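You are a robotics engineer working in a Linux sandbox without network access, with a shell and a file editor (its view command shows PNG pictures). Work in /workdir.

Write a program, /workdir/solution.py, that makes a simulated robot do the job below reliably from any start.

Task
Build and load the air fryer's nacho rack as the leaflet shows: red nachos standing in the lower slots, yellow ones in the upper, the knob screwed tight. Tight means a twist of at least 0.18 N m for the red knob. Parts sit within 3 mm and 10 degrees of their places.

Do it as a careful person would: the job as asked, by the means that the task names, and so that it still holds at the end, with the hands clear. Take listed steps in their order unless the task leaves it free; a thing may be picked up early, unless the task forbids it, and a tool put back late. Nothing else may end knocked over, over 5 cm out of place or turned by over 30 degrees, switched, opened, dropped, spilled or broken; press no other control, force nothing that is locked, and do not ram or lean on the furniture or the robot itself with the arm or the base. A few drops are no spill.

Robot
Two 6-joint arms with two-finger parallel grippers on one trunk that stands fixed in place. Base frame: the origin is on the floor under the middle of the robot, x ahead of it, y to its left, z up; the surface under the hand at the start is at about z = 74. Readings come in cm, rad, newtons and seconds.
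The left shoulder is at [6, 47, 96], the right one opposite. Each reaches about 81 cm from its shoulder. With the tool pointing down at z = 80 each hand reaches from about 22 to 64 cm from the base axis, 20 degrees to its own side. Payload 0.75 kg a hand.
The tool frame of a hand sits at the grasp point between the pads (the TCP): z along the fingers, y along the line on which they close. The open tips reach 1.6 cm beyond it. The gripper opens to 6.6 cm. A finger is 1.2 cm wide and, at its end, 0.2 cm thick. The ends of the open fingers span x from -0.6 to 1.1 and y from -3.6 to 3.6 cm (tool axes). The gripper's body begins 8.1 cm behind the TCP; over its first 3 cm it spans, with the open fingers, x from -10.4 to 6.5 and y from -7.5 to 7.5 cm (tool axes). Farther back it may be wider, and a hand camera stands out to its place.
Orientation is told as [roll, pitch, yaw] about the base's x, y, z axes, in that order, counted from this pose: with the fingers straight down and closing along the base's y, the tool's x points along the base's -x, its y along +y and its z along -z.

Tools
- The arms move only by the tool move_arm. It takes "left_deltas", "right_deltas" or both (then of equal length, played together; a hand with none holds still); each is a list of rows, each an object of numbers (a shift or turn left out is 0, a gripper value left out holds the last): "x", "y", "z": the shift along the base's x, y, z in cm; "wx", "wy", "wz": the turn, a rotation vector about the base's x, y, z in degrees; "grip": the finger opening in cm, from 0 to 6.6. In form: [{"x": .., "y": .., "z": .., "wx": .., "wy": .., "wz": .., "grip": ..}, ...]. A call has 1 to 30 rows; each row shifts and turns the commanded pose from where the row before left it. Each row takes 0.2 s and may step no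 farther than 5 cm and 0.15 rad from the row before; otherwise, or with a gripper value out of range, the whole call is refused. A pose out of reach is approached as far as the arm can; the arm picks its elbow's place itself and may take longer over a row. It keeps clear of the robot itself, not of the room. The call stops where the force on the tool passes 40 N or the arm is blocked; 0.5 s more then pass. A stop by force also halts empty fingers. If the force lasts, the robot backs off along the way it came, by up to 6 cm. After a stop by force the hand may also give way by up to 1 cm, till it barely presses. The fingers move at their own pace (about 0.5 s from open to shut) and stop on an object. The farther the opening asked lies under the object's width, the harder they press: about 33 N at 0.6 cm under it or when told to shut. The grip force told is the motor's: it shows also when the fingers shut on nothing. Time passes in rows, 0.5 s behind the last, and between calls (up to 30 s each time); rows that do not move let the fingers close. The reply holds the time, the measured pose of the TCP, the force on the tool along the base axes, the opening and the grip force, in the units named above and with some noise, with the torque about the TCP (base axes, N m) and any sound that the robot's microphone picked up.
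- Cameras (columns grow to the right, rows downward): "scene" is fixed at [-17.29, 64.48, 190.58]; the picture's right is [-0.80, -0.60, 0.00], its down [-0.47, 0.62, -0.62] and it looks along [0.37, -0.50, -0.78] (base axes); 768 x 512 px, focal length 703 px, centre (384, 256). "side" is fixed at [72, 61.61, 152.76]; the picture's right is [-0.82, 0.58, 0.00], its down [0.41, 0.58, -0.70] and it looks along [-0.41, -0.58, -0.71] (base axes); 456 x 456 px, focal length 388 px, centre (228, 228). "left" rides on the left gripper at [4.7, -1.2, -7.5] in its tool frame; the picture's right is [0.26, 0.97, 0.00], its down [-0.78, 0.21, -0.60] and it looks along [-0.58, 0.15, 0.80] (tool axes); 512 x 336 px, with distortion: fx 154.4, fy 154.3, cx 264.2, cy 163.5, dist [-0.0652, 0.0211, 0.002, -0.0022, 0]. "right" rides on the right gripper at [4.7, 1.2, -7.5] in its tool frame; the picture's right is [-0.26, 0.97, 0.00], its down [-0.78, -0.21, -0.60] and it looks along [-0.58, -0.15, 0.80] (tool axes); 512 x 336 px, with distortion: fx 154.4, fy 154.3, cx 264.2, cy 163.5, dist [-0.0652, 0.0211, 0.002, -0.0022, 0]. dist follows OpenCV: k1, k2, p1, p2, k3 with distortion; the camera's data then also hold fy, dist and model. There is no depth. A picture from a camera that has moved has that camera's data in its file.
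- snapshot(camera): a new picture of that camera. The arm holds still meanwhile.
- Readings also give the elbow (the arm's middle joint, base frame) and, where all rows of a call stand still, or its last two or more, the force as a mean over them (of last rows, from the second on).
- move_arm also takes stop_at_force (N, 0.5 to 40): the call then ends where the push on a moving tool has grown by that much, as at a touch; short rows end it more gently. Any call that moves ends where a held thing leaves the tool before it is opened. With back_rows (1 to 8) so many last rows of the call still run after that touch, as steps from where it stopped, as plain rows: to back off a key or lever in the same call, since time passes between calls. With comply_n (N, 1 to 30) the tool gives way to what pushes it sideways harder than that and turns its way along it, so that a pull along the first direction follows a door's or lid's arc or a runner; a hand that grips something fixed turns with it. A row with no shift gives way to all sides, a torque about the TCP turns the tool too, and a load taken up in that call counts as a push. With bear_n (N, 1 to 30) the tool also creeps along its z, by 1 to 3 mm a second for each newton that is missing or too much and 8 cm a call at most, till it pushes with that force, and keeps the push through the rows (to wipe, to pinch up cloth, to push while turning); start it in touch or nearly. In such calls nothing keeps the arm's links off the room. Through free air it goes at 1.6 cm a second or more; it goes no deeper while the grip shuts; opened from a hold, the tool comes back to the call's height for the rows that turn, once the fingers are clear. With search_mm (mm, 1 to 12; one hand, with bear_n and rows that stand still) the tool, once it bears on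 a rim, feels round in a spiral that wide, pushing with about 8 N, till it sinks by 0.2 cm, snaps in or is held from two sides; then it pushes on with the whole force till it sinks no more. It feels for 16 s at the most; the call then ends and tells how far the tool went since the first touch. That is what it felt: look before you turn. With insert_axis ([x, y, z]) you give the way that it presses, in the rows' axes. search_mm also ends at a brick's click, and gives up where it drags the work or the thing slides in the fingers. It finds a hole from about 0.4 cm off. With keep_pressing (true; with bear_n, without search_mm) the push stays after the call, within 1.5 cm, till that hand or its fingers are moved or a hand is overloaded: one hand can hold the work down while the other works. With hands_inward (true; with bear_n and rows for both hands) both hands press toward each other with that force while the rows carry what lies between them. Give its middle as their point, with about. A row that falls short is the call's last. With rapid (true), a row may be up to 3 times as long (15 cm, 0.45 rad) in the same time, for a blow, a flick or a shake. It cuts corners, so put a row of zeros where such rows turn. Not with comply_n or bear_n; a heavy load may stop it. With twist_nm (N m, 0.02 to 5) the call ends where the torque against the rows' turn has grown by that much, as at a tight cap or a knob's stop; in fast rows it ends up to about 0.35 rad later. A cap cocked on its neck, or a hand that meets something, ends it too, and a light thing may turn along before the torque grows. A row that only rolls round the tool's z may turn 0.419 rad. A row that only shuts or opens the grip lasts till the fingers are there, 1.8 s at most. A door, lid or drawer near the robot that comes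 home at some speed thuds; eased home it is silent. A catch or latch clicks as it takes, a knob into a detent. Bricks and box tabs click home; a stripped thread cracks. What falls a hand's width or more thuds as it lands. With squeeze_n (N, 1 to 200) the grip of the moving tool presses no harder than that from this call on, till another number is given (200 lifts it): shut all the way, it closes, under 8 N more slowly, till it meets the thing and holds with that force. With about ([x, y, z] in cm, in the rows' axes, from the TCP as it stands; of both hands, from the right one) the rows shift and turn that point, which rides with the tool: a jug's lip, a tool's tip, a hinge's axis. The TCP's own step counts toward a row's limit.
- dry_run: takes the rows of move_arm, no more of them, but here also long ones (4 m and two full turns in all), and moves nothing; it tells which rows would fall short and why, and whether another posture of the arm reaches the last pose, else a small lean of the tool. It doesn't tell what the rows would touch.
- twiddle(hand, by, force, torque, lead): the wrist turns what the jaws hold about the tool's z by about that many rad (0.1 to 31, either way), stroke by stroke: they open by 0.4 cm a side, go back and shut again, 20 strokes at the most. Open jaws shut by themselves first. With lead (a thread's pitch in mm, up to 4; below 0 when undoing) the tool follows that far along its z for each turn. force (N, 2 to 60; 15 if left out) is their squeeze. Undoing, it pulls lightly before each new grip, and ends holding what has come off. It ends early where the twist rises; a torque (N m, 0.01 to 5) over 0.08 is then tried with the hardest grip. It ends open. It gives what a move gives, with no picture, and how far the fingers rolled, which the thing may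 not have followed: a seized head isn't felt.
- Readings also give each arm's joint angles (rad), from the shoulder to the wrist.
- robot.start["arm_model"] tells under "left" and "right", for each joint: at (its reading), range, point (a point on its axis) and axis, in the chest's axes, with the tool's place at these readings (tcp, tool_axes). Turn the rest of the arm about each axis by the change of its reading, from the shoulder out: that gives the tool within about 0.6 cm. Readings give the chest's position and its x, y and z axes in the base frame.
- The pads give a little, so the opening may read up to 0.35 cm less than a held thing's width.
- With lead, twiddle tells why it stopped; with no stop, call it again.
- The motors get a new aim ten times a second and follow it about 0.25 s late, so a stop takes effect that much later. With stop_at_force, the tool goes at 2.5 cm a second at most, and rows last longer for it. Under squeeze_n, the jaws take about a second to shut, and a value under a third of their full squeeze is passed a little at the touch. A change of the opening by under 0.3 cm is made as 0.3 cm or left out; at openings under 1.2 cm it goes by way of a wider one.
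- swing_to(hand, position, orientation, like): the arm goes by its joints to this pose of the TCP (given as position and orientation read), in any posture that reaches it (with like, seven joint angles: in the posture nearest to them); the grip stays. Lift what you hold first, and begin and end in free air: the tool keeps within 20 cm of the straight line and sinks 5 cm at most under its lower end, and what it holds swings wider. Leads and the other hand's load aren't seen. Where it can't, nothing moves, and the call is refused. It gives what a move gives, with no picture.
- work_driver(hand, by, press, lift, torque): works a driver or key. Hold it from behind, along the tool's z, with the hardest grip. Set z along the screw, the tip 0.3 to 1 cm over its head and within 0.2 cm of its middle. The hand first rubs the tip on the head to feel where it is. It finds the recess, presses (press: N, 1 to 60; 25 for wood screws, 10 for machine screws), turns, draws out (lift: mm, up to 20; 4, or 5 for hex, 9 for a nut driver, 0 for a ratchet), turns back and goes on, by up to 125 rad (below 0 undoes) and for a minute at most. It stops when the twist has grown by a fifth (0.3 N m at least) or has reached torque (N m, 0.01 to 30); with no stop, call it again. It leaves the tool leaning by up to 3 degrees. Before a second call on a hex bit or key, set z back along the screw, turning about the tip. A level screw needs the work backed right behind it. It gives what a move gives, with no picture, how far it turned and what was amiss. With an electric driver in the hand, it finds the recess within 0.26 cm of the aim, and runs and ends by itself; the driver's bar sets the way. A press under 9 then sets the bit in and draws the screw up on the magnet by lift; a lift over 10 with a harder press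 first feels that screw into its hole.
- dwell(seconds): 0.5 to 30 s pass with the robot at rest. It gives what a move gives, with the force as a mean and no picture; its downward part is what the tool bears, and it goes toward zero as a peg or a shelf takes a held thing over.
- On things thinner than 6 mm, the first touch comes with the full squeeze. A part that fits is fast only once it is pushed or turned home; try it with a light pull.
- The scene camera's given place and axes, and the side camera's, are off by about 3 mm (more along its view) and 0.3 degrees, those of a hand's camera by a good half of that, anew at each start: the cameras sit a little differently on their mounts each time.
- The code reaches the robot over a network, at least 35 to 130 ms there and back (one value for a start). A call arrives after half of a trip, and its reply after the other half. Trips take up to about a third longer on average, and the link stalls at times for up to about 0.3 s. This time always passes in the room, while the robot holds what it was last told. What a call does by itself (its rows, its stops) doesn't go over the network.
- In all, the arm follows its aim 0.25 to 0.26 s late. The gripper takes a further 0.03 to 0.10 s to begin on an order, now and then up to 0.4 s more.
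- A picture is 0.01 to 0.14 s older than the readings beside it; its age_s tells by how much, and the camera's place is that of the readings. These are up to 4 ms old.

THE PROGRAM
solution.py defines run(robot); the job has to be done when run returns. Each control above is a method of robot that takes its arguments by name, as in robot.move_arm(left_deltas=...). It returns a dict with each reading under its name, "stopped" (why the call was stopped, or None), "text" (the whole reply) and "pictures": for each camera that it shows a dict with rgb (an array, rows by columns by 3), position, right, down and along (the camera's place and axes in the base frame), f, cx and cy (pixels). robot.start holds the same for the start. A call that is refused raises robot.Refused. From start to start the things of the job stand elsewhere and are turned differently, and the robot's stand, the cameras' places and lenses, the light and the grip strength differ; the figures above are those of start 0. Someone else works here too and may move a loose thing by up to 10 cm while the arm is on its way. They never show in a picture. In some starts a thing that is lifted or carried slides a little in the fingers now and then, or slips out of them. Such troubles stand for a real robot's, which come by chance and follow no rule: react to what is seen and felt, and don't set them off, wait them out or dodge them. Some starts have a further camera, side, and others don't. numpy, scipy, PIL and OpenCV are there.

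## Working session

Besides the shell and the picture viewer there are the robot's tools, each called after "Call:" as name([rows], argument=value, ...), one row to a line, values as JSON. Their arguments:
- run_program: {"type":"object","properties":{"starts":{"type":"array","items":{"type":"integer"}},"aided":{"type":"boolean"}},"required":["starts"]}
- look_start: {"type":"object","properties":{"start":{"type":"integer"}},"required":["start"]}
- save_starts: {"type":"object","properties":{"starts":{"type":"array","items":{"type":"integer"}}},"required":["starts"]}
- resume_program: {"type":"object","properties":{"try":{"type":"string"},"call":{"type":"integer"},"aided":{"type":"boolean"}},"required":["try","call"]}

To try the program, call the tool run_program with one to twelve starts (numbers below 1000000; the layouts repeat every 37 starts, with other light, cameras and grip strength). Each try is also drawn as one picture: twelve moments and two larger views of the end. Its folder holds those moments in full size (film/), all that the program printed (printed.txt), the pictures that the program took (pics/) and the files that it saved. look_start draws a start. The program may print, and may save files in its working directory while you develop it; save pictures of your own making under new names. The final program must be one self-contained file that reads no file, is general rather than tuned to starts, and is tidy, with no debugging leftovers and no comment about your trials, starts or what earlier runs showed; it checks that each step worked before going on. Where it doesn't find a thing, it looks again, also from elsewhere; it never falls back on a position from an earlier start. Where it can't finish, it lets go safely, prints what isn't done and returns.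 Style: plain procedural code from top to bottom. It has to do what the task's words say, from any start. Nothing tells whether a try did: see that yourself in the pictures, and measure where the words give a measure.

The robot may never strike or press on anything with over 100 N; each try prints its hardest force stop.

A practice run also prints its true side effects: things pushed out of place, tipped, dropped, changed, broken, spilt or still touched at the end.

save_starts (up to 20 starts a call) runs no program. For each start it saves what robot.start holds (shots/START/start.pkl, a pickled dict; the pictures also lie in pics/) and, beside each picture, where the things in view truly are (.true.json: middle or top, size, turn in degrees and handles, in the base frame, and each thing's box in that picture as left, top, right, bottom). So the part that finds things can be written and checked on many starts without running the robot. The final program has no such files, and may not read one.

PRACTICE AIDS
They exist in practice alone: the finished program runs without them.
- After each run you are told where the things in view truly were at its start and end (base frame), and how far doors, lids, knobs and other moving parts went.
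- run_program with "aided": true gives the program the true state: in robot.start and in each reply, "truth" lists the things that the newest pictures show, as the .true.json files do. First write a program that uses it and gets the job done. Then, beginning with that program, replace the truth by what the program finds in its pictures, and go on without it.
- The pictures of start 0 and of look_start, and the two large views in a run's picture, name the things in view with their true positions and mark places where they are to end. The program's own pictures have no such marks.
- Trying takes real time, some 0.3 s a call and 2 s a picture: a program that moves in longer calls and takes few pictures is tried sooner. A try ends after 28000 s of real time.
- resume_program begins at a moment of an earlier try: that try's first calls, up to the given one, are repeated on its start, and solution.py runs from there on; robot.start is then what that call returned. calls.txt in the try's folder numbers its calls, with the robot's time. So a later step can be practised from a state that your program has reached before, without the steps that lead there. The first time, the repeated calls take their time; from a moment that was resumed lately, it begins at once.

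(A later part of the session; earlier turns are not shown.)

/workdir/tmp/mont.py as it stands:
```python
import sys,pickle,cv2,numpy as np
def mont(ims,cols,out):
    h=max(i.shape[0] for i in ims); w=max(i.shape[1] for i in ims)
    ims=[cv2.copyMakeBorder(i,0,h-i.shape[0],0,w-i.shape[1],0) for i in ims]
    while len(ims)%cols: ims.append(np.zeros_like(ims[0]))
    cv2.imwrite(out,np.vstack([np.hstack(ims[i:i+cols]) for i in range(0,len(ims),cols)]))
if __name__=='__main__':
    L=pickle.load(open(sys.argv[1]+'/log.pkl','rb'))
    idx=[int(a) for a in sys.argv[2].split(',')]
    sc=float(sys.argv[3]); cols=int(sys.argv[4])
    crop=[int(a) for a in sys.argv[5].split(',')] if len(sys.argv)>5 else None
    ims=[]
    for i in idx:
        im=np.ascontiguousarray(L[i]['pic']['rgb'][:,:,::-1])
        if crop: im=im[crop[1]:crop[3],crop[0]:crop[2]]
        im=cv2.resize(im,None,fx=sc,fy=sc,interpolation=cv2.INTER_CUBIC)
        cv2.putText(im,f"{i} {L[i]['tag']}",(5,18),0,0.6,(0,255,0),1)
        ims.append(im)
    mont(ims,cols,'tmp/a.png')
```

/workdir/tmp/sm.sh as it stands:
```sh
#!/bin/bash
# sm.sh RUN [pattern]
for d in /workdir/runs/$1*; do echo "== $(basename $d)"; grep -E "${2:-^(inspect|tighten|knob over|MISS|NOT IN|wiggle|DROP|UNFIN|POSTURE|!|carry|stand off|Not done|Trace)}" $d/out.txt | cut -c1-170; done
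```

Call:
run_program(starts=[16,15,17,18,19,20,21,23,24,25,26,4], aided=true)

```text
start 16: the program ran to its end; ended at 2432 s after 1714 calls; force stops 1, the hardest at 40 N; side effects: none; picture: runs/050_start16/film.png
truly, at the start (base frame, cm): black drip pan middle [62.0, 7.0, 79.1], turned -90.0 degrees; round slotted rack middle [53.3, 28.4, 75.0], turned -91.0 degrees; round slotted rack middle [53.2, -13.0, 75.0], turned -85.0 degrees; black riser middle [49.5, 2.2, 75.8], turned 97.0 degrees; red chilli nacho middle [53.8, 47.3, 77.5], turned -102.0 degrees; red chilli nacho middle [59.9, 46.0, 77.5], turned -102.0 degrees; red chilli nacho middle [62.9, 45.3, 77.5], turned -102.0 degrees; red chilli nacho middle [72.0, 43.3, 77.5], turned -102.0 degrees; red chilli nacho middle [49.8, -31.1, 77.5], turned -83.0 degrees; red chilli nacho middle [59.1, -30.0, 77.5], turned -83.0 degrees; red chilli nacho middle [62.2, -29.6, 77.5], turned -83.0 degrees; red chilli nacho middle [68.3, -28.9, 77.5], turned -83.0 degrees; yellow corn nacho middle [56.8, 46.7, 77.5], turned -102.0 degrees; yellow corn nacho middle [65.9, 44.6, 77.5], turned -102.0 degrees; yellow corn nacho middle [68.9, 44.0, 77.5], turned -102.0 degrees; yellow corn nacho middle [75.0, 42.6, 77.5], turned -102.0 degrees
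truly, at the end (base frame, cm): black drip pan middle [44.0, 6.8, 79.1], turned -97.0 degrees; round slotted rack middle [44.0, 6.8, 76.1], turned -97.0 degrees; round slotted rack middle [44.0, 6.8, 81.8], turned -97.0 degrees; black riser middle [44.0, 6.8, 79.0], turned 107.0 degrees; red chilli nacho middle [44.6, 12.1, 77.7], turned 83.0 degrees; red chilli nacho middle [48.0, 9.9, 77.7], turned -143.0 degrees; red chilli nacho middle [47.2, 2.6, 77.7], turned 128.0 degrees; red chilli nacho middle [49.2, 6.1, 77.7], turned 173.0 degrees; red chilli nacho middle [40.8, 10.8, 77.7], turned 128.0 degrees; red chilli nacho middle [39.9, 3.6, 77.7], turned -142.0 degrees; red chilli nacho middle [43.3, 1.5, 77.7], turned -97.0 degrees; red chilli nacho middle [38.7, 7.5, 77.7], turned -7.0 degrees; yellow corn nacho middle [44.6, 12.2, 83.4], turned 83.0 degrees; yellow corn nacho middle [48.1, 10.2, 83.4], turned -142.0 degrees; yellow corn nacho middle [49.3, 6.2, 83.4], turned 173.0 degrees; yellow corn nacho middle [47.2, 2.7, 83.4], turned 128.0 degrees
STOPPED 1263 stopped in row 15 (left hand): the torque grew by the amount asked; the commanded pose is now the measured one 0.7470481854184418

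start 15: the program ran to its end; ended at 1696 s after 1219 calls; force stops 0; side effects: none; picture: runs/050_start15/film.png
truly, at the start (base frame, cm): black drip pan middle [49.4, -7.6, 79.1], turned -88.0 degrees; round slotted rack middle [51.2, 12.9, 75.0], turned -81.0 degrees; round slotted rack middle [46.5, -27.9, 75.0], turned -84.0 degrees; black riser middle [29.7, 10.3, 75.8], turned 94.0 degrees; red chilli nacho middle [30.9, 31.9, 77.5], turned -100.0 degrees; red chilli nacho middle [37.0, 30.8, 77.5], turned -100.0 degrees; red chilli nacho middle [40.1, 30.3, 77.5], turned -100.0 degrees; red chilli nacho middle [49.2, 28.7, 77.5], turned -100.0 degrees; red chilli nacho middle [38.4, -44.3, 77.5], turned -97.0 degrees; red chilli nacho middle [47.6, -45.5, 77.5], turned -97.0 degrees; red chilli nacho middle [50.7, -45.8, 77.5], turned -97.0 degrees; red chilli nacho middle [56.9, -46.6, 77.5], turned -97.0 degrees; yellow corn nacho middle [33.9, 31.4, 77.5], turned -100.0 degrees; yellow corn nacho middle [43.1, 29.8, 77.5], turned -100.0 degrees; yellow corn nacho middle [46.2, 29.2, 77.5], turned -100.0 degrees; yellow corn nacho middle [52.3, 28.2, 77.5], turned -100.0 degrees
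truly, at the end (base frame, cm): black drip pan middle [36.8, -3.0, 79.1], turned -92.0 degrees; round slotted rack middle [36.7, -3.0, 81.8], turned -92.0 degrees; round slotted rack middle [36.8, -3.1, 76.1], turned -93.0 degrees; black riser middle [36.8, -3.0, 79.0], turned 94.0 degrees; red chilli nacho middle [33.3, 0.8, 77.7], turned -48.0 degrees; red chilli nacho middle [37.1, 2.1, 77.7], turned -93.0 degrees; red chilli nacho middle [31.6, -2.8, 77.7], turned -3.0 degrees; red chilli nacho middle [40.9, 0.6, 77.7], turned -137.0 degrees; red chilli nacho middle [32.9, -6.6, 77.7], turned -138.0 degrees; red chilli nacho middle [36.4, -8.3, 77.7], turned -93.0 degrees; red chilli nacho middle [42.1, -3.4, 77.7], turned 177.0 degrees; red chilli nacho middle [40.2, -6.9, 77.7], turned -48.0 degrees; yellow corn nacho middle [32.8, -6.5, 83.4], turned -138.0 degrees; yellow corn nacho middle [37.0, 2.4, 83.4], turned -92.0 degrees; yellow corn nacho middle [33.1, 0.9, 83.4], turned -47.0 degrees; yellow corn nacho middle [31.4, -2.8, 83.4], turned -2.0 degrees
STOPPED 936 stopped in row 19 (right hand): the torque grew by the amount asked; the commanded pose is now the measured one 0.9127936540140958

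start 17: the program ran to its end; ended at 1943 s after 1398 calls; force stops 0; side effects: none; picture: runs/050_start17/film.png
truly, at the start (base frame, cm): black drip pan middle [52.0, -8.0, 79.1], turned -90.0 degrees; round slotted rack middle [42.7, 11.4, 75.0], turned -80.0 degrees; round slotted rack middle [44.2, -27.4, 75.0], turned -79.0 degrees; black riser middle [32.2, 25.2, 75.8], turned -170.0 degrees; red chilli nacho middle [37.5, 31.1, 77.5], turned -97.0 degrees; red chilli nacho middle [43.7, 30.3, 77.5], turned -97.0 degrees; red chilli nacho middle [46.8, 29.9, 77.5], turned -97.0 degrees; red chilli nacho middle [56.0, 28.8, 77.5], turned -97.0 degrees; red chilli nacho middle [38.0, -45.2, 77.5], turned -88.0 degrees; red chilli nacho middle [47.3, -44.9, 77.5], turned -88.0 degrees; red chilli nacho middle [50.4, -44.8, 77.5], turned -88.0 degrees; red chilli nacho middle [56.6, -44.6, 77.5], turned -88.0 degrees; yellow corn nacho middle [40.6, 30.7, 77.5], turned -97.0 degrees; yellow corn nacho middle [49.8, 29.6, 77.5], turned -97.0 degrees; yellow corn nacho middle [52.9, 29.2, 77.5], turned -97.0 degrees; yellow corn nacho middle [59.1, 28.4, 77.5], turned -97.0 degrees
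truly, at the end (base frame, cm): black drip pan middle [37.1, -2.5, 79.1], turned -89.0 degrees; round slotted rack middle [37.0, -2.4, 81.8], turned -88.0 degrees; round slotted rack middle [37.0, -2.4, 76.1], turned -90.0 degrees; black riser middle [37.0, -2.4, 79.0], turned 126.0 degrees; red chilli nacho middle [40.6, 1.2, 77.7], turned -136.0 degrees; red chilli nacho middle [36.8, 3.0, 77.7], turned -90.0 degrees; red chilli nacho middle [33.3, -6.1, 77.7], turned -135.0 degrees; red chilli nacho middle [42.1, -2.1, 77.7], turned -180.0 degrees; red chilli nacho middle [37.0, -7.6, 77.7], turned -89.0 degrees; red chilli nacho middle [40.6, -6.0, 77.7], turned 135.0 degrees; red chilli nacho middle [31.7, -2.4, 77.7], turned -180.0 degrees; yellow corn nacho middle [33.3, -6.2, 83.4], turned -133.0 degrees; yellow corn nacho middle [36.9, 2.8, 83.4], turned -88.0 degrees; yellow corn nacho middle [31.8, -2.5, 83.4], turned 2.0 degrees; yellow corn nacho middle [33.1, 1.2, 83.4], turned -43.0 degrees; yellow corn nacho middle [37.1, -7.8, 83.4], turned -88.0 degrees
STOPPED 1036 stopped in row 20 (right hand): the torque grew by the amount asked; the commanded pose is now the measured one 0.9066749451044287

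start 18: the program ran to its end; ended at 1018 s after 801 calls; force stops 0; side effects: none; picture: runs/050_start18/film.png
truly, at the start (base frame, cm): black drip pan middle [47.0, -3.0, 79.1], turned -90.0 degrees; round slotted rack middle [35.2, 16.6, 75.0], turned 4.0 degrees; round slotted rack middle [38.2, -22.6, 75.0], turned -95.0 degrees; black riser middle [29.5, -9.0, 75.8], turned -128.0 degrees; red chilli nacho middle [40.6, 38.8, 77.5], turned -103.0 degrees; red chilli nacho middle [46.7, 37.4, 77.5], turned -103.0 degrees; red chilli nacho middle [49.7, 36.7, 77.5], turned -103.0 degrees; red chilli nacho middle [58.8, 34.7, 77.5], turned -103.0 degrees; red chilli nacho middle [38.5, -41.2, 77.5], turned -85.0 degrees; red chilli nacho middle [47.8, -40.4, 77.5], turned -85.0 degrees; red chilli nacho middle [50.9, -40.1, 77.5], turned -85.0 degrees; red chilli nacho middle [57.1, -39.6, 77.5], turned -85.0 degrees; yellow corn nacho middle [43.6, 38.1, 77.5], turned -103.0 degrees; yellow corn nacho middle [52.7, 36.1, 77.5], turned -103.0 degrees; yellow corn nacho middle [55.7, 35.4, 77.5], turned -103.0 degrees; yellow corn nacho middle [61.8, 34.0, 77.5], turned -103.0 degrees
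truly, at the end (base frame, cm): black drip pan middle [33.7, -3.3, 79.1], turned -88.0 degrees; round slotted rack middle [33.7, -3.3, 81.8], turned 3.0 degrees; round slotted rack middle [33.8, -3.4, 76.1], turned -88.0 degrees; red chilli nacho middle [30.0, 0.2, 77.7], turned -44.0 degrees; red chilli nacho middle [33.6, 1.9, 77.7], turned -88.0 degrees; red chilli nacho middle [28.5, -3.6, 77.7], turned 2.0 degrees; red chilli nacho middle [37.5, 0.6, 77.7], turned -133.0 degrees; red chilli nacho middle [30.2, -7.1, 77.7], turned -133.0 degrees; red chilli nacho middle [34.0, -8.7, 77.7], turned -88.0 degrees; red chilli nacho middle [37.6, -7.0, 77.7], turned -43.0 degrees; yellow corn nacho middle [42.1, 38.5, 77.5], turned -103.0 degrees; yellow corn nacho middle [51.1, 36.4, 77.5], turned -103.0 degrees; yellow corn nacho middle [54.4, 35.6, 77.5], turned -103.0 degrees; yellow corn nacho middle [60.5, 34.3, 77.5], turned -103.0 degrees; yellow corn nacho middle [34.6, -41.5, 77.5], turned -85.0 degrees; yellow corn nacho middle [40.8, -41.0, 77.5], turned -85.0 degrees
UNFINISHED the knob was not found 800

start 19: the program ran to its end; ended at 1821 s after 1319 calls; force stops 0; side effects: none; picture: runs/050_start19/film.png
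truly, at the start (base frame, cm): black drip pan middle [52.0, 7.0, 79.1], turned -90.0 degrees; round slotted rack middle [44.7, 26.8, 75.0], turned -77.0 degrees; round slotted rack middle [43.3, -12.7, 75.0], turned -85.0 degrees; black riser middle [39.5, 9.6, 75.8], turned -28.0 degrees; red chilli nacho middle [33.4, 43.7, 77.5], turned -86.0 degrees; red chilli nacho middle [39.6, 44.2, 77.5], turned -86.0 degrees; red chilli nacho middle [42.7, 44.4, 77.5], turned -86.0 degrees; red chilli nacho middle [51.9, 45.1, 77.5], turned -86.0 degrees; red chilli nacho middle [45.3, -31.9, 77.5], turned -83.0 degrees; red chilli nacho middle [54.5, -30.7, 77.5], turned -83.0 degrees; red chilli nacho middle [57.6, -30.3, 77.5], turned -83.0 degrees; red chilli nacho middle [63.7, -29.5, 77.5], turned -83.0 degrees; yellow corn nacho middle [36.5, 43.9, 77.5], turned -86.0 degrees; yellow corn nacho middle [45.8, 44.6, 77.5], turned -86.0 degrees; yellow corn nacho middle [48.9, 44.9, 77.5], turned -86.0 degrees; yellow corn nacho middle [55.0, 45.3, 77.5], turned -86.0 degrees
truly, at the end (base frame, cm): black drip pan middle [37.0, 1.1, 79.1], turned -75.0 degrees; round slotted rack middle [37.0, 1.1, 76.1], turned -75.0 degrees; round slotted rack middle [37.0, 1.1, 81.8], turned -76.0 degrees; black riser middle [36.9, 1.1, 79.0], turned -7.0 degrees; red chilli nacho middle [32.5, 3.8, 77.7], turned -30.0 degrees; red chilli nacho middle [36.0, 6.3, 77.7], turned -75.0 degrees; red chilli nacho middle [42.2, 2.2, 77.7], turned 15.0 degrees; red chilli nacho middle [39.9, 5.6, 77.7], turned -120.0 degrees; red chilli nacho middle [41.5, -1.5, 77.7], turned -30.0 degrees; red chilli nacho middle [38.4, -4.0, 77.7], turned -75.0 degrees; red chilli nacho middle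 [32.0, -0.2, 77.7], turned -165.0 degrees; red chilli nacho middle [34.3, -3.5, 77.7], turned -120.0 degrees; yellow corn nacho middle [32.4, 3.9, 83.4], turned -31.0 degrees; yellow corn nacho middle [39.9, 5.6, 83.4], turned -121.0 degrees; yellow corn nacho middle [41.6, -1.7, 83.4], turned -31.0 degrees; yellow corn nacho middle [42.2, 2.4, 83.4], turned 14.0 degrees
STOPPED 954 stopped in row 16 (left hand): the torque grew by the amount asked; the commanded pose is now the measured one 0.783576537867472

start 20: the program ran to its end; ended at 2084 s after 1462 calls; force stops 1, the hardest at 40 N; side effects: none; picture: runs/050_start20/film.png
truly, at the start (base frame, cm): black drip pan middle [57.0, -3.5, 79.1], turned -88.0 degrees; round slotted rack middle [45.4, 19.4, 75.0], turned -78.0 degrees; round slotted rack middle [46.8, -23.1, 75.0], turned 179.0 degrees; black riser middle [63.6, 21.4, 75.8], turned -149.0 degrees; red chilli nacho middle [47.4, 38.2, 77.5], turned -96.0 degrees; red chilli nacho middle [53.5, 37.6, 77.5], turned -96.0 degrees; red chilli nacho middle [56.6, 37.2, 77.5], turned -96.0 degrees; red chilli nacho middle [65.8, 36.2, 77.5], turned -96.0 degrees; red chilli nacho middle [49.4, -40.8, 77.5], turned -89.0 degrees; red chilli nacho middle [58.7, -40.7, 77.5], turned -89.0 degrees; red chilli nacho middle [61.8, -40.7, 77.5], turned -89.0 degrees; red chilli nacho middle [68.0, -40.6, 77.5], turned -89.0 degrees; yellow corn nacho middle [50.4, 37.9, 77.5], turned -96.0 degrees; yellow corn nacho middle [59.7, 36.9, 77.5], turned -96.0 degrees; yellow corn nacho middle [62.8, 36.5, 77.5], turned -96.0 degrees; yellow corn nacho middle [68.9, 35.9, 77.5], turned -96.0 degrees
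truly, at the end (base frame, cm): black drip pan middle [40.9, -5.9, 79.1], turned -92.0 degrees; round slotted rack middle [40.8, -5.9, 81.8], turned -93.0 degrees; round slotted rack middle [40.8, -5.8, 76.1], turned 178.0 degrees; black riser middle [40.8, -5.9, 79.0], turned 167.0 degrees; red chilli nacho middle [37.0, -9.4, 77.7], turned -136.0 degrees; red chilli nacho middle [41.0, -0.5, 77.7], turned -92.0 degrees; red chilli nacho middle [40.3, -11.1, 77.7], turned -92.0 degrees; red chilli nacho middle [37.0, -2.1, 77.7], turned -47.0 degrees; red chilli nacho middle [35.4, -5.6, 77.7], turned 177.0 degrees; red chilli nacho middle [44.1, -9.9, 77.7], turned -47.0 degrees; red chilli nacho middle [44.7, -2.2, 77.7], turned -138.0 degrees; red chilli nacho middle [46.0, -6.0, 77.7], turned 177.0 degrees; yellow corn nacho middle [36.9, -9.6, 83.4], turned -137.0 degrees; yellow corn nacho middle [41.1, -0.6, 83.4], turned -93.0 degrees; yellow corn nacho middle [37.2, -2.0, 83.4], turned -47.0 degrees; yellow corn nacho middle [40.5, -11.3, 83.4], turned -93.0 degrees
STOPPED 62 stopped in row 28 (right hand): the held thing left the tool; the commanded pose is now the measured one 1.428105769885343
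DROPPED 62 0.88 [39.89 -4.72 82.87]
STOPPED 1057 stopped in row 17 (right hand): the torque grew by the amount asked; the commanded pose is now the measured one 0.9186950041642808

start 21: the program ran to its end; ended at 1737 s after 1252 calls; force stops 0; side effects: none; picture: runs/050_start21/film.png
truly, at the start (base frame, cm): black drip pan middle [52.0, -3.0, 79.1], turned -90.0 degrees; round slotted rack middle [56.6, 18.4, 75.0], turned 87.0 degrees; round slotted rack middle [49.7, -25.8, 75.0], turned -84.0 degrees; black riser middle [33.9, -18.0, 75.8], turned -101.0 degrees; red chilli nacho middle [37.5, 35.7, 77.5], turned -93.0 degrees; red chilli nacho middle [43.7, 35.4, 77.5], turned -93.0 degrees; red chilli nacho middle [46.8, 35.3, 77.5], turned -93.0 degrees; red chilli nacho middle [56.1, 34.8, 77.5], turned -93.0 degrees; red chilli nacho middle [41.6, -41.0, 77.5], turned -88.0 degrees; red chilli nacho middle [50.9, -40.8, 77.5], turned -88.0 degrees; red chilli nacho middle [54.0, -40.7, 77.5], turned -88.0 degrees; red chilli nacho middle [60.2, -40.5, 77.5], turned -88.0 degrees; yellow corn nacho middle [40.6, 35.5, 77.5], turned -93.0 degrees; yellow corn nacho middle [49.9, 35.1, 77.5], turned -93.0 degrees; yellow corn nacho middle [53.0, 35.0, 77.5], turned -93.0 degrees; yellow corn nacho middle [59.2, 34.7, 77.5], turned -93.0 degrees
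truly, at the end (base frame, cm): black drip pan middle [37.4, 1.5, 79.1], turned -97.0 degrees; round slotted rack middle [37.4, 1.5, 76.1], turned 83.0 degrees; round slotted rack middle [37.4, 1.4, 81.8], turned -6.0 degrees; black riser middle [37.4, 1.5, 79.0], turned -79.0 degrees; red chilli nacho middle [34.1, 5.7, 77.7], turned -52.0 degrees; red chilli nacho middle [38.1, 6.7, 77.7], turned -98.0 degrees; red chilli nacho middle [41.5, 4.7, 77.7], turned -142.0 degrees; red chilli nacho middle [42.7, 0.8, 77.7], turned -7.0 degrees; red chilli nacho middle [33.1, -1.8, 77.7], turned -142.0 degrees; red chilli nacho middle [36.8, -3.7, 77.7], turned -98.0 degrees; red chilli nacho middle [32.2, 2.2, 77.7], turned 173.0 degrees; red chilli nacho middle [40.7, -2.8, 77.7], turned -54.0 degrees; yellow corn nacho middle [34.0, 5.5, 83.4], turned -51.0 degrees; yellow corn nacho middle [37.9, 6.7, 83.4], turned -96.0 degrees; yellow corn nacho middle [41.6, 4.9, 83.4], turned 39.0 degrees; yellow corn nacho middle [42.9, 0.8, 83.4], turned -6.0 degrees
STOPPED 954 stopped in row 19 (left hand): the torque grew by the amount asked; the commanded pose is now the measured one 0.7366984662645912

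start 23: the program ran to its end; ended at 1943 s after 1425 calls; force stops 0; side effects: none; picture: runs/050_start23/film.png
truly, at the start (base frame, cm): black drip pan middle [47.0, 7.0, 79.1], turned -90.0 degrees; round slotted rack middle [42.0, 28.7, 75.0], turned -78.0 degrees; round slotted rack middle [47.4, -14.2, 75.0], turned 0.0 degrees; black riser middle [32.7, 4.5, 75.8], turned -58.0 degrees; red chilli nacho middle [36.1, 46.3, 77.5], turned -93.0 degrees; red chilli nacho middle [42.3, 46.0, 77.5], turned -93.0 degrees; red chilli nacho middle [45.4, 45.8, 77.5], turned -93.0 degrees; red chilli nacho middle [54.7, 45.4, 77.5], turned -93.0 degrees; red chilli nacho middle [35.2, -29.6, 77.5], turned -86.0 degrees; red chilli nacho middle [44.5, -29.0, 77.5], turned -86.0 degrees; red chilli nacho middle [47.6, -28.8, 77.5], turned -86.0 degrees; red chilli nacho middle [53.8, -28.4, 77.5], turned -86.0 degrees; yellow corn nacho middle [39.2, 46.1, 77.5], turned -93.0 degrees; yellow corn nacho middle [48.5, 45.7, 77.5], turned -93.0 degrees; yellow corn nacho middle [51.6, 45.5, 77.5], turned -93.0 degrees; yellow corn nacho middle [57.8, 45.2, 77.5], turned -93.0 degrees
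truly, at the end (base frame, cm): black drip pan middle [33.3, 0.4, 79.1], turned -91.0 degrees; round slotted rack middle [33.3, 0.4, 81.8], turned -90.0 degrees; round slotted rack middle [33.3, 0.4, 76.1], turned -1.0 degrees; black riser middle [33.3, 0.4, 79.0], turned -60.0 degrees; red chilli nacho middle [29.6, 4.2, 77.7], turned 134.0 degrees; red chilli nacho middle [33.4, 5.7, 77.7], turned 89.0 degrees; red chilli nacho middle [28.0, 0.5, 77.7], turned 179.0 degrees; red chilli nacho middle [37.0, 4.0, 77.7], turned 45.0 degrees; red chilli nacho middle [29.5, -3.4, 77.7], turned -136.0 degrees; red chilli nacho middle [33.3, -4.8, 77.7], turned -91.0 degrees; red chilli nacho middle [38.7, 0.4, 77.7], turned 179.0 degrees; red chilli nacho middle [36.9, -3.3, 77.7], turned -46.0 degrees; yellow corn nacho middle [29.5, 4.3, 83.4], turned 135.0 degrees; yellow corn nacho middle [33.4, 5.6, 83.4], turned 90.0 degrees; yellow corn nacho middle [28.1, 0.5, 83.4], turned 179.0 degrees; yellow corn nacho middle [29.5, -3.5, 83.4], turned 45.0 degrees
STOPPED 1137 stopped in row 20 (right hand): the torque grew by the amount asked; the commanded pose is now the measured one 0.8295274097574147

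start 24: the program ran to its end; ended at 2226 s after 1585 calls; force stops 1, the hardest at 40 N; side effects: none; picture: runs/050_start24/film.png
truly, at the start (base frame, cm): black drip pan middle [57.0, -3.0, 79.1], turned -90.0 degrees; round slotted rack middle [49.2, 17.7, 75.0], turned -79.0 degrees; round slotted rack middle [45.0, -23.1, 75.0], turned -82.0 degrees; black riser middle [44.3, -4.5, 75.8], turned 32.0 degrees; red chilli nacho middle [42.8, 33.9, 77.5], turned -77.0 degrees; red chilli nacho middle [48.9, 35.4, 77.5], turned -77.0 degrees; red chilli nacho middle [51.9, 36.1, 77.5], turned -77.0 degrees; red chilli nacho middle [60.9, 38.2, 77.5], turned -77.0 degrees; red chilli nacho middle [48.3, -39.7, 77.5], turned -94.0 degrees; red chilli nacho middle [57.6, -40.3, 77.5], turned -94.0 degrees; red chilli nacho middle [60.7, -40.5, 77.5], turned -94.0 degrees; red chilli nacho middle [66.9, -41.0, 77.5], turned -94.0 degrees; yellow corn nacho middle [45.8, 34.7, 77.5], turned -77.0 degrees; yellow corn nacho middle [54.9, 36.8, 77.5], turned -77.0 degrees; yellow corn nacho middle [57.9, 37.5, 77.5], turned -77.0 degrees; yellow corn nacho middle [63.9, 39.0, 77.5], turned -77.0 degrees
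truly, at the end (base frame, cm): black drip pan middle [40.7, 5.4, 79.1], turned -89.0 degrees; round slotted rack middle [40.6, 5.4, 76.1], turned -89.0 degrees; round slotted rack middle [40.7, 5.4, 81.8], turned -88.0 degrees; black riser middle [40.6, 5.4, 79.0], turned 104.0 degrees; red chilli nacho middle [35.4, 5.3, 77.7], turned 1.0 degrees; red chilli nacho middle [44.3, 9.2, 77.7], turned 46.0 degrees; red chilli nacho middle [46.0, 5.5, 77.7], turned 1.0 degrees; red chilli nacho middle [44.4, 1.7, 77.7], turned -44.0 degrees; red chilli nacho middle [36.9, 9.0, 77.7], turned -44.0 degrees; red chilli nacho middle [40.7, 0.1, 77.7], turned -89.0 degrees; red chilli nacho middle [37.1, 1.6, 77.7], turned -134.0 degrees; red chilli nacho middle [40.5, 10.5, 77.7], turned -89.0 degrees; yellow corn nacho middle [35.5, 5.2, 83.4], turned 2.0 degrees; yellow corn nacho middle [44.4, 9.3, 83.4], turned -134.0 degrees; yellow corn nacho middle [46.1, 5.7, 83.4], turned 2.0 degrees; yellow corn nacho middle [44.5, 1.8, 83.4], turned -44.0 degrees
STOPPED 108 stopped in row 21 (right hand): the held thing left the tool; the commanded pose is now the measured one 1.1512900253896547
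DROPPED 108 0.84 [42.5  -0.24 82.92]
STOPPED 1147 stopped in row 16 (left hand): the torque grew by the amount asked; the commanded pose is now the measured one 0.8271718554694633

start 25: the program ran to its end; ended at 1771 s after 1261 calls; force stops 0; side effects: none; picture: runs/050_start25/film.png
truly, at the start (base frame, cm): black drip pan middle [47.0, 7.0, 79.1], turned -90.0 degrees; round slotted rack middle [37.2, 29.7, 75.0], turned -77.0 degrees; round slotted rack middle [37.5, -12.5, 75.0], turned -78.0 degrees; black riser middle [62.9, 3.2, 75.8], turned 137.0 degrees; red chilli nacho middle [33.4, 48.1, 77.5], turned -96.0 degrees; red chilli nacho middle [39.6, 47.4, 77.5], turned -96.0 degrees; red chilli nacho middle [42.7, 47.1, 77.5], turned -96.0 degrees; red chilli nacho middle [51.9, 46.2, 77.5], turned -96.0 degrees; red chilli nacho middle [41.1, -28.7, 77.5], turned -87.0 degrees; red chilli nacho middle [50.4, -28.2, 77.5], turned -87.0 degrees; red chilli nacho middle [53.5, -28.1, 77.5], turned -87.0 degrees; red chilli nacho middle [59.7, -27.8, 77.5], turned -87.0 degrees; yellow corn nacho middle [36.5, 47.8, 77.5], turned -96.0 degrees; yellow corn nacho middle [45.8, 46.8, 77.5], turned -96.0 degrees; yellow corn nacho middle [48.9, 46.5, 77.5], turned -96.0 degrees; yellow corn nacho middle [55.0, 45.9, 77.5], turned -96.0 degrees
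truly, at the end (base frame, cm): black drip pan middle [33.9, 2.0, 79.1], turned -88.0 degrees; round slotted rack middle [33.9, 2.0, 76.1], turned -89.0 degrees; round slotted rack middle [33.9, 2.0, 81.8], turned -88.0 degrees; black riser middle [33.9, 2.0, 79.0], turned 148.0 degrees; red chilli nacho middle [37.6, 5.8, 77.7], turned 46.0 degrees; red chilli nacho middle [30.1, 5.6, 77.7], turned 136.0 degrees; red chilli nacho middle [39.2, 2.1, 77.7], turned 1.0 degrees; red chilli nacho middle [33.8, 7.3, 77.7], turned 91.0 degrees; red chilli nacho middle [30.2, -1.8, 77.7], turned -134.0 degrees; red chilli nacho middle [34.0, -3.4, 77.7], turned -89.0 degrees; red chilli nacho middle [28.6, 1.9, 77.7], turned -179.0 degrees; red chilli nacho middle [37.7, -1.7, 77.7], turned -44.0 degrees; yellow corn nacho middle [30.1, 5.7, 83.4], turned 137.0 degrees; yellow corn nacho middle [33.8, 7.3, 83.4], turned 92.0 degrees; yellow corn nacho middle [37.7, 5.9, 83.4], turned -133.0 degrees; yellow corn nacho middle [39.5, 2.2, 83.4], turned -178.0 degrees
STOPPED 982 stopped in row 14 (left hand): the torque grew by the amount asked; the commanded pose is now the measured one 0.9642312020326123

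start 26: the program ran to its end; ended at 2046 s after 1496 calls; force stops 0; side effects: none; picture: runs/050_start26/film.png
truly, at the start (base frame, cm): black drip pan middle [57.0, 2.0, 79.1], turned -90.0 degrees; round slotted rack middle [45.8, 22.0, 75.0], turned -81.0 degrees; round slotted rack middle [45.8, -18.0, 75.0], turned -76.0 degrees; black riser middle [40.6, 3.3, 75.8], turned 154.0 degrees; red chilli nacho middle [40.3, 43.3, 77.5], turned -104.0 degrees; red chilli nacho middle [46.3, 41.8, 77.5], turned -104.0 degrees; red chilli nacho middle [49.3, 41.0, 77.5], turned -104.0 degrees; red chilli nacho middle [58.4, 38.8, 77.5], turned -104.0 degrees; red chilli nacho middle [47.1, -34.6, 77.5], turned -88.0 degrees; red chilli nacho middle [56.4, -34.3, 77.5], turned -88.0 degrees; red chilli nacho middle [59.5, -34.2, 77.5], turned -88.0 degrees; red chilli nacho middle [65.7, -34.0, 77.5], turned -88.0 degrees; yellow corn nacho middle [43.3, 42.5, 77.5], turned -104.0 degrees; yellow corn nacho middle [52.4, 40.3, 77.5], turned -104.0 degrees; yellow corn nacho middle [55.4, 39.5, 77.5], turned -104.0 degrees; yellow corn nacho middle [61.4, 38.0, 77.5], turned -104.0 degrees
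truly, at the end (base frame, cm): black drip pan middle [40.8, -4.6, 79.1], turned -69.0 degrees; round slotted rack middle [40.8, -4.5, 81.8], turned -69.0 degrees; round slotted rack middle [40.8, -4.6, 76.1], turned -70.0 degrees; black riser middle [40.8, -4.5, 79.0], turned 146.0 degrees; red chilli nacho middle [38.7, -9.3, 77.7], turned 65.0 degrees; red chilli nacho middle [36.0, -2.6, 77.7], turned 155.0 degrees; red chilli nacho middle [36.0, -6.4, 77.7], turned 20.0 degrees; red chilli nacho middle [38.7, 0.3, 77.7], turned 110.0 degrees; red chilli nacho middle [42.6, -9.5, 77.7], turned -69.0 degrees; red chilli nacho middle [45.5, -6.8, 77.7], turned 156.0 degrees; red chilli nacho middle [43.0, 0.1, 77.7], turned -115.0 degrees; red chilli nacho middle [45.7, -2.8, 77.7], turned -159.0 degrees; yellow corn nacho middle [38.7, -9.3, 83.4], turned 67.0 degrees; yellow corn nacho middle [35.9, -2.5, 83.4], turned 156.0 degrees; yellow corn nacho middle [35.8, -6.6, 83.4], turned 21.0 degrees; yellow corn nacho middle [38.9, 0.5, 83.4], turned 112.0 degrees
STOPPED 106 stopped in row 17 (left hand): the held thing left the tool; the commanded pose is now the measured one 1.1421883056382318
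DROPPED 106 0.9 [44.98  0.78 82.77]
STOPPED 1104 stopped in row 15 (right hand): the torque grew by the amount asked; the commanded pose is now the measured one 0.8102492015818662

start 4: the program ran to its end; ended at 329 s after 218 calls; force stops 0; side effects: none; picture: runs/050_start4/film.png
truly, at the start (base frame, cm): black drip pan middle [42.0, 12.0, 79.1], turned -90.0 degrees; round slotted rack middle [35.7, 31.7, 75.0], turned -84.0 degrees; round slotted rack middle [32.6, -7.8, 75.0], turned -92.0 degrees; black riser middle [55.8, 3.3, 75.8], turned -78.0 degrees; red chilli nacho middle [30.0, 47.6, 77.5], turned -80.0 degrees; red chilli nacho middle [36.1, 48.6, 77.5], turned -80.0 degrees; red chilli nacho middle [39.1, 49.1, 77.5], turned -80.0 degrees; red chilli nacho middle [48.3, 50.7, 77.5], turned -80.0 degrees; red chilli nacho middle [40.7, -25.6, 77.5], turned -83.0 degrees; red chilli nacho middle [49.9, -24.5, 77.5], turned -83.0 degrees; red chilli nacho middle [53.0, -24.1, 77.5], turned -83.0 degrees; red chilli nacho middle [59.1, -23.3, 77.5], turned -83.0 degrees; yellow corn nacho middle [33.0, 48.1, 77.5], turned -80.0 degrees; yellow corn nacho middle [42.2, 49.7, 77.5], turned -80.0 degrees; yellow corn nacho middle [45.3, 50.2, 77.5], turned -80.0 degrees; yellow corn nacho middle [51.4, 51.3, 77.5], turned -80.0 degrees
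truly, at the end (base frame, cm): black drip pan middle [24.9, 8.2, 79.1], turned -95.0 degrees; round slotted rack middle [35.7, 31.7, 75.0], turned -84.0 degrees; round slotted rack middle [32.7, -7.8, 75.0], turned -91.0 degrees; black riser middle [55.8, 3.3, 75.8], turned -78.0 degrees; red chilli nacho middle [30.0, 47.6, 77.5], turned -80.0 degrees; red chilli nacho middle [36.1, 48.6, 77.5], turned -80.0 degrees; red chilli nacho middle [39.1, 49.1, 77.5], turned -80.0 degrees; red chilli nacho middle [48.3, 50.7, 77.5], turned -80.0 degrees; red chilli nacho middle [40.7, -25.6, 77.5], turned -83.0 degrees; red chilli nacho middle [49.9, -24.5, 77.5], turned -83.0 degrees; red chilli nacho middle [53.0, -24.1, 77.5], turned -83.0 degrees; red chilli nacho middle [59.1, -23.3, 77.5], turned -83.0 degrees; yellow corn nacho middle [33.0, 48.1, 77.5], turned -80.0 degrees; yellow corn nacho middle [42.2, 49.7, 77.5], turned -80.0 degrees; yellow corn nacho middle [45.3, 50.2, 77.5], turned -80.0 degrees; yellow corn nacho middle [51.4, 51.3, 77.5], turned -80.0 degrees
UNFINISHED the pan's post was not found 217
```

```bash
cd /workdir && tmp/sm.sh 050_start18 '^(MARK|carry|pan route|slide|knob|put|MISS|UNFIN|feel|agree|cal)' && tmp/sm.sh 050_start4 '^(MARK|carry|pan route|slide|knob|put|MISS|UNFIN|feel|agree|cal)' && python3 tmp/t9.py 050
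```

```text
== 050_start18
agree [-0.5   7.06]
MARK survey 49 t 83.9
pan route [[46.4, -3.5], [32.6, -3.5]] [57.09 50.98] right
carry riser right 0.1 [28.69 -9.27 76.8   0.    0.   60.  ] [ 51.01 -19.93  76.8    0.     0.    30.  ]
slide right [ 46.21  -3.69  82.95  -0.   -14.    90.  ] [ 32.61  -3.77  82.97  -0.   -14.    90.  ]
pan route [[32.7, -3.5]] [57.09 51.1 ] right
MARK 1 81 t 135.6
feel 90 0.78
put rack right 0.6 [ 37.32 -22.92  76.62   0.     0.    45.08] [32.76 -3.6  77.48  0.    0.   50.04]
pan route [[32.8, -3.5]] [57.12 51.12] right
MARK 2 136 t 191.0
put riser right 0.1 [ 50.87 -20.03  76.76   0.     0.    30.  ] [32.79 -3.48 79.92  0.    0.   60.  ]
MARK 3 170 t 226.3
pan route [[32.8, -3.4]] [57.11 51.14] right
pan route [[32.9, -3.5]] [57.19 51.14] right
pan route [[32.9, -3.5]] [57.2  51.16] right
pan route [[32.9, -3.5]] [57.25 51.15] right
MARK 4 632 t 811.8
put rack left 4.4 [ 34.79  16.14  76.63   0.    -4.   -56.87] [ 32.97  -3.7   83.37  -0.    -4.   -60.02]
pan route [[33.0, -3.5]] [57.23 51.17] right
MARK 5 764 t 969.7
pan route [[32.9, -3.6]] [57.34 51.07] right
knob right inf
carry knob right 28.9 [ 59.5   -6.22  76.68  -0.   -28.    40.31] [ 48.38 -15.93  76.68   0.   -28.    60.31]
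pan route [[33.0, -3.6]] [57.33 51.08] right
UNFINISHED the knob was not found 800
== 050_start4
agree [-2.69 -1.39]
MARK survey 49 t 86.8
pan route [[42.1, 12.5], [25.0, 10.5], [25.0, 9.3]] [42.22 59.42] right
slide left [ 42.29  12.38  82.88   0.     0.   -90.  ] [ 25.    10.49  83.     0.     0.   -90.  ]
pan route [[25.4, 11.0], [25.0, 9.3]] [42.22 59.42] right
slide left [ 25.47  10.97  82.88   0.     0.   -99.84] [ 25.     9.29  83.     0.     0.   -99.84]
pan route [[25.1, 9.3]] [42.26 59.45] right
MARK 1 82 t 143.2
feel 90 0.83
feel 84 0.8
put rack right 10.7 [ 32.57  -7.41  76.61   0.   -10.    57.85] [ 24.71   9.27  77.74   0.   -10.    53.88]
feel 84 0.78
UNFINISHED the pan's post was not found 217
_start15 |4| -0.02 |5| -0.03 |6| -0.04 |7| -0.04 last [-0.08 -0.2   0.01  0.22 -0.09 -0.06 -0.09 -0.06] pan [36.8, -3.0]
_start16 |4| -0.02 |5| -0.05 |6| -0.06 |7| -0.06 last [ 0.05 -0.02 -0.05 -0.24  0.03 -0.18  0.05 -0.1 ] pan [44.0, 6.8]
_start17 |4| -0.01 |5| -0.01 |6| -0.09 |7| -0.09 last [-0.1  -0.21 -0.19 -0.21  0.1  -0.07  0.   -0.07] pan [37.1, -2.5]
_start18 |4| -0.05 |5| -0.02 last [ 0.   -0.07 -0.09  0.15  0.   -0.07  0.   -0.14] pan [33.7, -3.3]
_start19 |4| -0.03 |5| -0.03 |6| -0.02 |7| -0.03 last [-0.01 -0.1   0.02  0.05 -0.   -0.05 -0.13  0.03] pan [37.0, 1.1]
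_start20 |4| 0.01 |5| 0.02 |6| 0.03 |7| -0.01 last [ 0.02 -0.04 -0.1   0.01  0.    0.    0.1  -0.07] pan [40.9, -5.9]
_start21 |4| 0.04 |5| 0.04 |6| 0.01 |7| 0.01 last [-0.07  0.12  0.05 -0.1  -0.05  0.04 -0.05  0.12] pan [37.4, 1.5]
_start23 |4| -0.02 |5| -0.02 |6| -0.02 |7| -0.02 last [-0.1  -0.14  0.1  -0.14  0.    0.    0.    0.07] pan [33.3, 0.4]
_start24 |4| -0.05 |5| -0.06 |6| -0.06 |7| -0.06 last [ 0.    0.    0.1   0.   -0.2  -0.14 -0.1  -0.13] pan [40.7, 5.4]
_start25 |4| 0.03 |5| 0.01 |6| 0.03 |7| 0.01 last [ 0.1   0.    0.    0.    0.   -0.07  0.    0.  ] pan [33.9, 2.0]
_start26 |4| -0.07 |5| -0.09 |6| -0.10 |7| -0.10 last [-0.08 -0.11 -0.08 -0.11  0.03 -0.1  -0.17 -0.15] pan [40.8, -4.6]
0_start4 
```

```bash
cd /workdir && tail -n 60 runs/050_start18/out.txt | cut -c1-200; cat tmp/lib.py | head -60
```

```text
  lower 730 0.5 [ 1.5 -0.3 46.8  0.  -0.4  0.1] [ -7.6 -11.9   0.8] 2.99
  lower 731 0.5 [-0.4 -0.  42.  -0.   0.2 -0.4] [1.5 2.  4.9] 2.99
  lower 732 0.5 [-0.3  0.5 36.5 -0.   0.  -0.1] [0.9 0.2 4.9] 2.99
  lower 733 0.5 [-0.6 -0.5 31.4 -0.  -0.1  0.3] [1.  2.4 4.1] 2.99
  lower 734 0.5 [ 0.  -0.5 26.1 -0.1  0.1  0. ] [0.1 0.5 4.2] 2.99
  lower 735 0.5 [ 0.5  0.5 21.3 -0.1  0.1  0. ] [0.8 1.  4.6] 2.99
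  lower 736 0.5 [ 0.  -0.  16.1  0.1 -0.1  0. ] [ 0.4 -0.6  4.1] 2.99
  lower 737 0.5 [-1.  -0.  11.   0.1 -0.1 -0.2] [0.9 1.9 4.6] 2.99
  lower 738 0.5 [-0.1 -1.3  5.  -0.3  0.2 -0.3] [-5.7 -9.6  2.2] 2.99
  lower 739 0.2 [0.4 0.2 3.4 0.1 0.3 0.1] [-0.4 -1.6  3.9] 2.99
  lower 740 0.34 [ 0.4  1.3  0.7  0.1 -0.4  0.6] [1.2 1.  4.4] 2.99
  lower 741 0.07 [-0.9  0.1 -0.2 -0.1  0.  -0.2] [-0.6 -0.7  3.7] 2.99
  took 0.92 [-2.  -3.1 -2.5 -0.4  0.7 -0.6]
  refit rack [32.98 -3.62 80.78  0.19 -0.08  4.69] 0.89 263
turn 746 True -5.0 -4.9 [-88.0, 5.0, -88.0]
  refit rack [32.95 -3.66 80.82  0.42 -0.34  4.69] 0.84 82
  lower 749 0.5 [ 0.5 -1.5 45.7 -0.1  0.   0. ] [-1.1 -3.6  3.8] 3.02
  lower 750 0.5 [-0.3  1.2 41.3  0.1 -0.2  0.1] [1.8 0.8 4.7] 3.02
  lower 751 0.5 [-0.2  0.6 36.9  0.1 -0.1  0.1] [0.6 1.1 5.1] 3.02
  lower 752 0.5 [-0.  -0.5 30.8 -0.2  0.1 -0.1] [-1.4  0.   4.1] 3.02
  lower 753 0.5 [ 0.8 -0.1 26.4  0.2  0.1 -0. ] [-0.1  1.9  4.7] 3.02
  lower 754 0.5 [-0.5  0.2 21.3  0.1 -0.2 -0. ] [1.6 0.9 4.9] 3.02
  lower 755 0.5 [-0.7 -0.5 15.1 -0.4  0.1  0. ] [-1.9 -1.9  4.3] 3.02
  lower 756 0.5 [ 1.   0.8 11.7  0.4  0.   0.1] [0.8 2.2 5.4] 3.02
  lower 757 0.5 [ 0.2 -0.5  5.1 -0.2  0.1  0. ] [1.1 1.3 4.2] 3.02
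  lower 758 0.5 [-0.3  0.   1.1 -0.  -0.   0. ] [1.7 0.9 4. ] 3.02
  lower 759 0.11 [-0.4 -0.2 -0.2 -0.1 -0.1  0.1] [1.1 1.4 4.7] 3.02
  took 0.94 [-0.3 -2.  -2.3 -0.2 -0.   0.1]
  refit rack [32.95 -3.62 80.76  0.02 -0.07  2.82] 0.87 263
turn 764 True -2.8 -1.9 [-88.0, 3.0, -88.0]
done: upper rack
MARK 5 764 t 969.7
  refit rack [32.95 -3.63 80.78  0.1   0.04  2.82] 0.85 251
pan route [[32.9, -3.6]] [57.34 51.07] right
  refit knob [59.85 -5.91 74.   -0.   -0.    0.01] 0.85 23
  refit knob [59.83 -5.93 74.    0.    0.   11.49] 0.79 22
knob right inf
  refit knob [59.86 -5.92 74.   -0.    0.    0.31] 0.89 24
  refit knob [59.88 -5.93 74.   -0.   -0.   18.11] 0.67 18
carry knob right 28.9 [ 59.5   -6.22  76.68  -0.   -28.    40.31] [ 48.38 -15.93  76.68   0.   -28.    60.31]
  refit knob [59.74 -6.02 73.99 -0.    0.    2.1 ] 0.84 38
  lower 775 0.6 [ 1.6  1.5  5.6  0.5 -0.3  0.2] [-8.7 -5.2  4.7] 4.64
  lower 776 0.2 [-0.6 -1.3  0.3 -0.3  0.3  0.3] [2.2 1.4 2.4] 4.64
  lower 777 0.03 [-0.3 -0.5  0.6 -0.1  0.2 -0.2] [1.  0.9 3.8] 4.64
  took 2.62 [-2.2 -0.3 -3.6 -0.4  0.4 -0.3]
  lower 781 0.6 [ 0.6  0.8 19.8  0.  -0.3  0.1] [ 0.3 -0.3  3.8] 2.61
  lower 782 0.6 [-0.4 -0.9 12.9 -0.3  0.1  0. ] [1.8 0.9 4.1] 2.61
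  lower 783 0.6 [ 0.7 -0.   8.4  0.1 -0.1 -0.2] [-2.7 -1.7  5.5] 2.61
  lower 784 0.6 [ 2.6  1.6  7.8  0.5 -0.3 -0.4] [-9.5 -6.6 11.8] 2.61
  lower 785 0.2 [ 3.   1.9  7.5  0.5 -0.5 -0.1] [9.9 3.5 9.9] 2.61
  refit rack [32.96 -3.62 80.79 -0.03  0.25  2.82] 0.88 276
pan route [[33.0, -3.6]] [57.33 51.08] right
  refit knob [ 49.46 -13.41  74.     0.     0.     0.92] 0.31 8
  refit knob [ 49.6  -13.32  74.    -0.    -0.    12.73] 0.35 9
  refit knob [ 49.48 -13.44  74.     0.    -0.    -0.64] 0.45 9
  refit knob [ 49.69 -13.32  74.    -0.    -0.    20.79] 0.3 6
  refit knob [ 49.54 -13.55  74.    -0.    -0.     3.93] 0.55 11
  refit knob [ 49.65 -13.61  74.    -0.    -0.    22.5 ] 0.35 7
UNFINISHED the knob was not found 800
Not done: knob, yellow nachos, stands back in place; the knob was not found.
import sys,glob,pickle,json; sys.path.insert(0,'/workdir/tmp')
for _f in sorted(glob.glob('/workdir/src/[a-z]_*.py')): exec(compile(open(_f).read(),_f,'exec'))
from mont import mont
np.set_printoptions(precision=2,suppress=True,linewidth=160)
job.table=74.0; VERBOSE=False
def load(run): return pickle.load(open(glob.glob(f'/workdir/runs/{run}*')[0]+'/log.pkl','rb'))
def V(d):
    vars(job).update(pickle.loads(d['job'])); return make_view([a for a in job.arms if a.side==d['cam']][0],d['pic'])
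def six(p): return np.r_[p[:3, 3], turn_of(turn(z=-yaw_of(p)) @ p)[:2] / DEG, yaw_of(p) / DEG]
def draw(view,bodies=(),S=2,box=None,text='',pts=None,gain=1.0,col=(0,255,0)):
    x0,y0,x1,y1=box if box is not None else (0,0,view.rgb.shape[1],view.rgb.shape[0])
    M=np.float32([[S,0,(.5-x0)*S-.5],[0,S,(.5-y0)*S-.5]])
    im=cv2.warpAffine(np.clip(view.rgb[...,::-1]*gain,0,255).astype(np.uint8),M,(int((x1-x0)*S),int((y1-y0)*S)),flags=cv2.INTER_CUBIC)
    P=[outline(view,b,2.0)[0] for b in bodies]+([np.asarray(pts)] if pts is not None else [])
    for p in P:
        for q in (project(view,p)-(x0,y0)+.5)*S-.5:
            if abs(q).max()<5000: cv2.circle(im,(int(round(q[0])),int(round(q[1]))),1 if S>3 else 0,col,-1)
    cv2.putText(im,text,(3,12),0,.45,(0,255,255)); return im
def around(view,p,w,h=None):
    u=project(view,np.asarray(p,float)); h=h or w; return (int(u[0]-w),int(u[1]-h),int(u[0]-w)+2*w,int(u[1]-h)+2*h)
def show(ims,cols): mont(list(ims),cols,'/workdir/tmp/a.png')
def start_arms(s):
    st=pickle.load(open(f'/workdir/shots/{s}/start.pkl','rb')); job.arms=[new_arm(h,st) for h in ('left','right')]; take(st); return st
def fitdims(views,paint,make,x0,widths=(6,4,3,2,1.5,1.5)):
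    x=np.array(x0,float); ims=[np.where(v.clear,gaussian_filter(paint(v),.6),np.nan) for v in views]
    for w in widths:
        E=[find_edges(v,im,make(x),w) for v,im in zip(views,ims)]
        def res(x):
            o=[]
            for v,(P,px,n,_) in zip(views,E):
                if not len(px): continue
                best=np.full(len(px),1e9)
                for b in make(x):
                    C=project(v,outline(v,b,0.5)[0]).astype(np.float32)
                    d=np.array([cv2.pointPolygonTest(C,(float(a),float(c)),True) for a,c in px]); best=np.where(abs(d)<abs(best),d,best)
                o.append(best)
            return np.concatenate(o)
        r=least_squares(res,x,loss='cauchy',f_scale=w/4,diff_step=None,x_scale=1,jac=lambda x:np.array([(res(x+e*.01)-res(x-e*.01))/.02 for e in np.eye(len(x))]).T,max_nfev=8); x=r.x
    return x,np.median(abs(r.fun))
PAL=np.array([(0,0,0),(255,130,40),(60,140,200),(0,0,255),(70,70,70),(220,220,220)],np.uint8)
def topim(views,mid,half=50,z=75,S=2): return cv2.resize(PAL[top_view(views,mid,half,z)[1][::-1,::-1]],None,fx=S,fy=S,interpolation=0)
```

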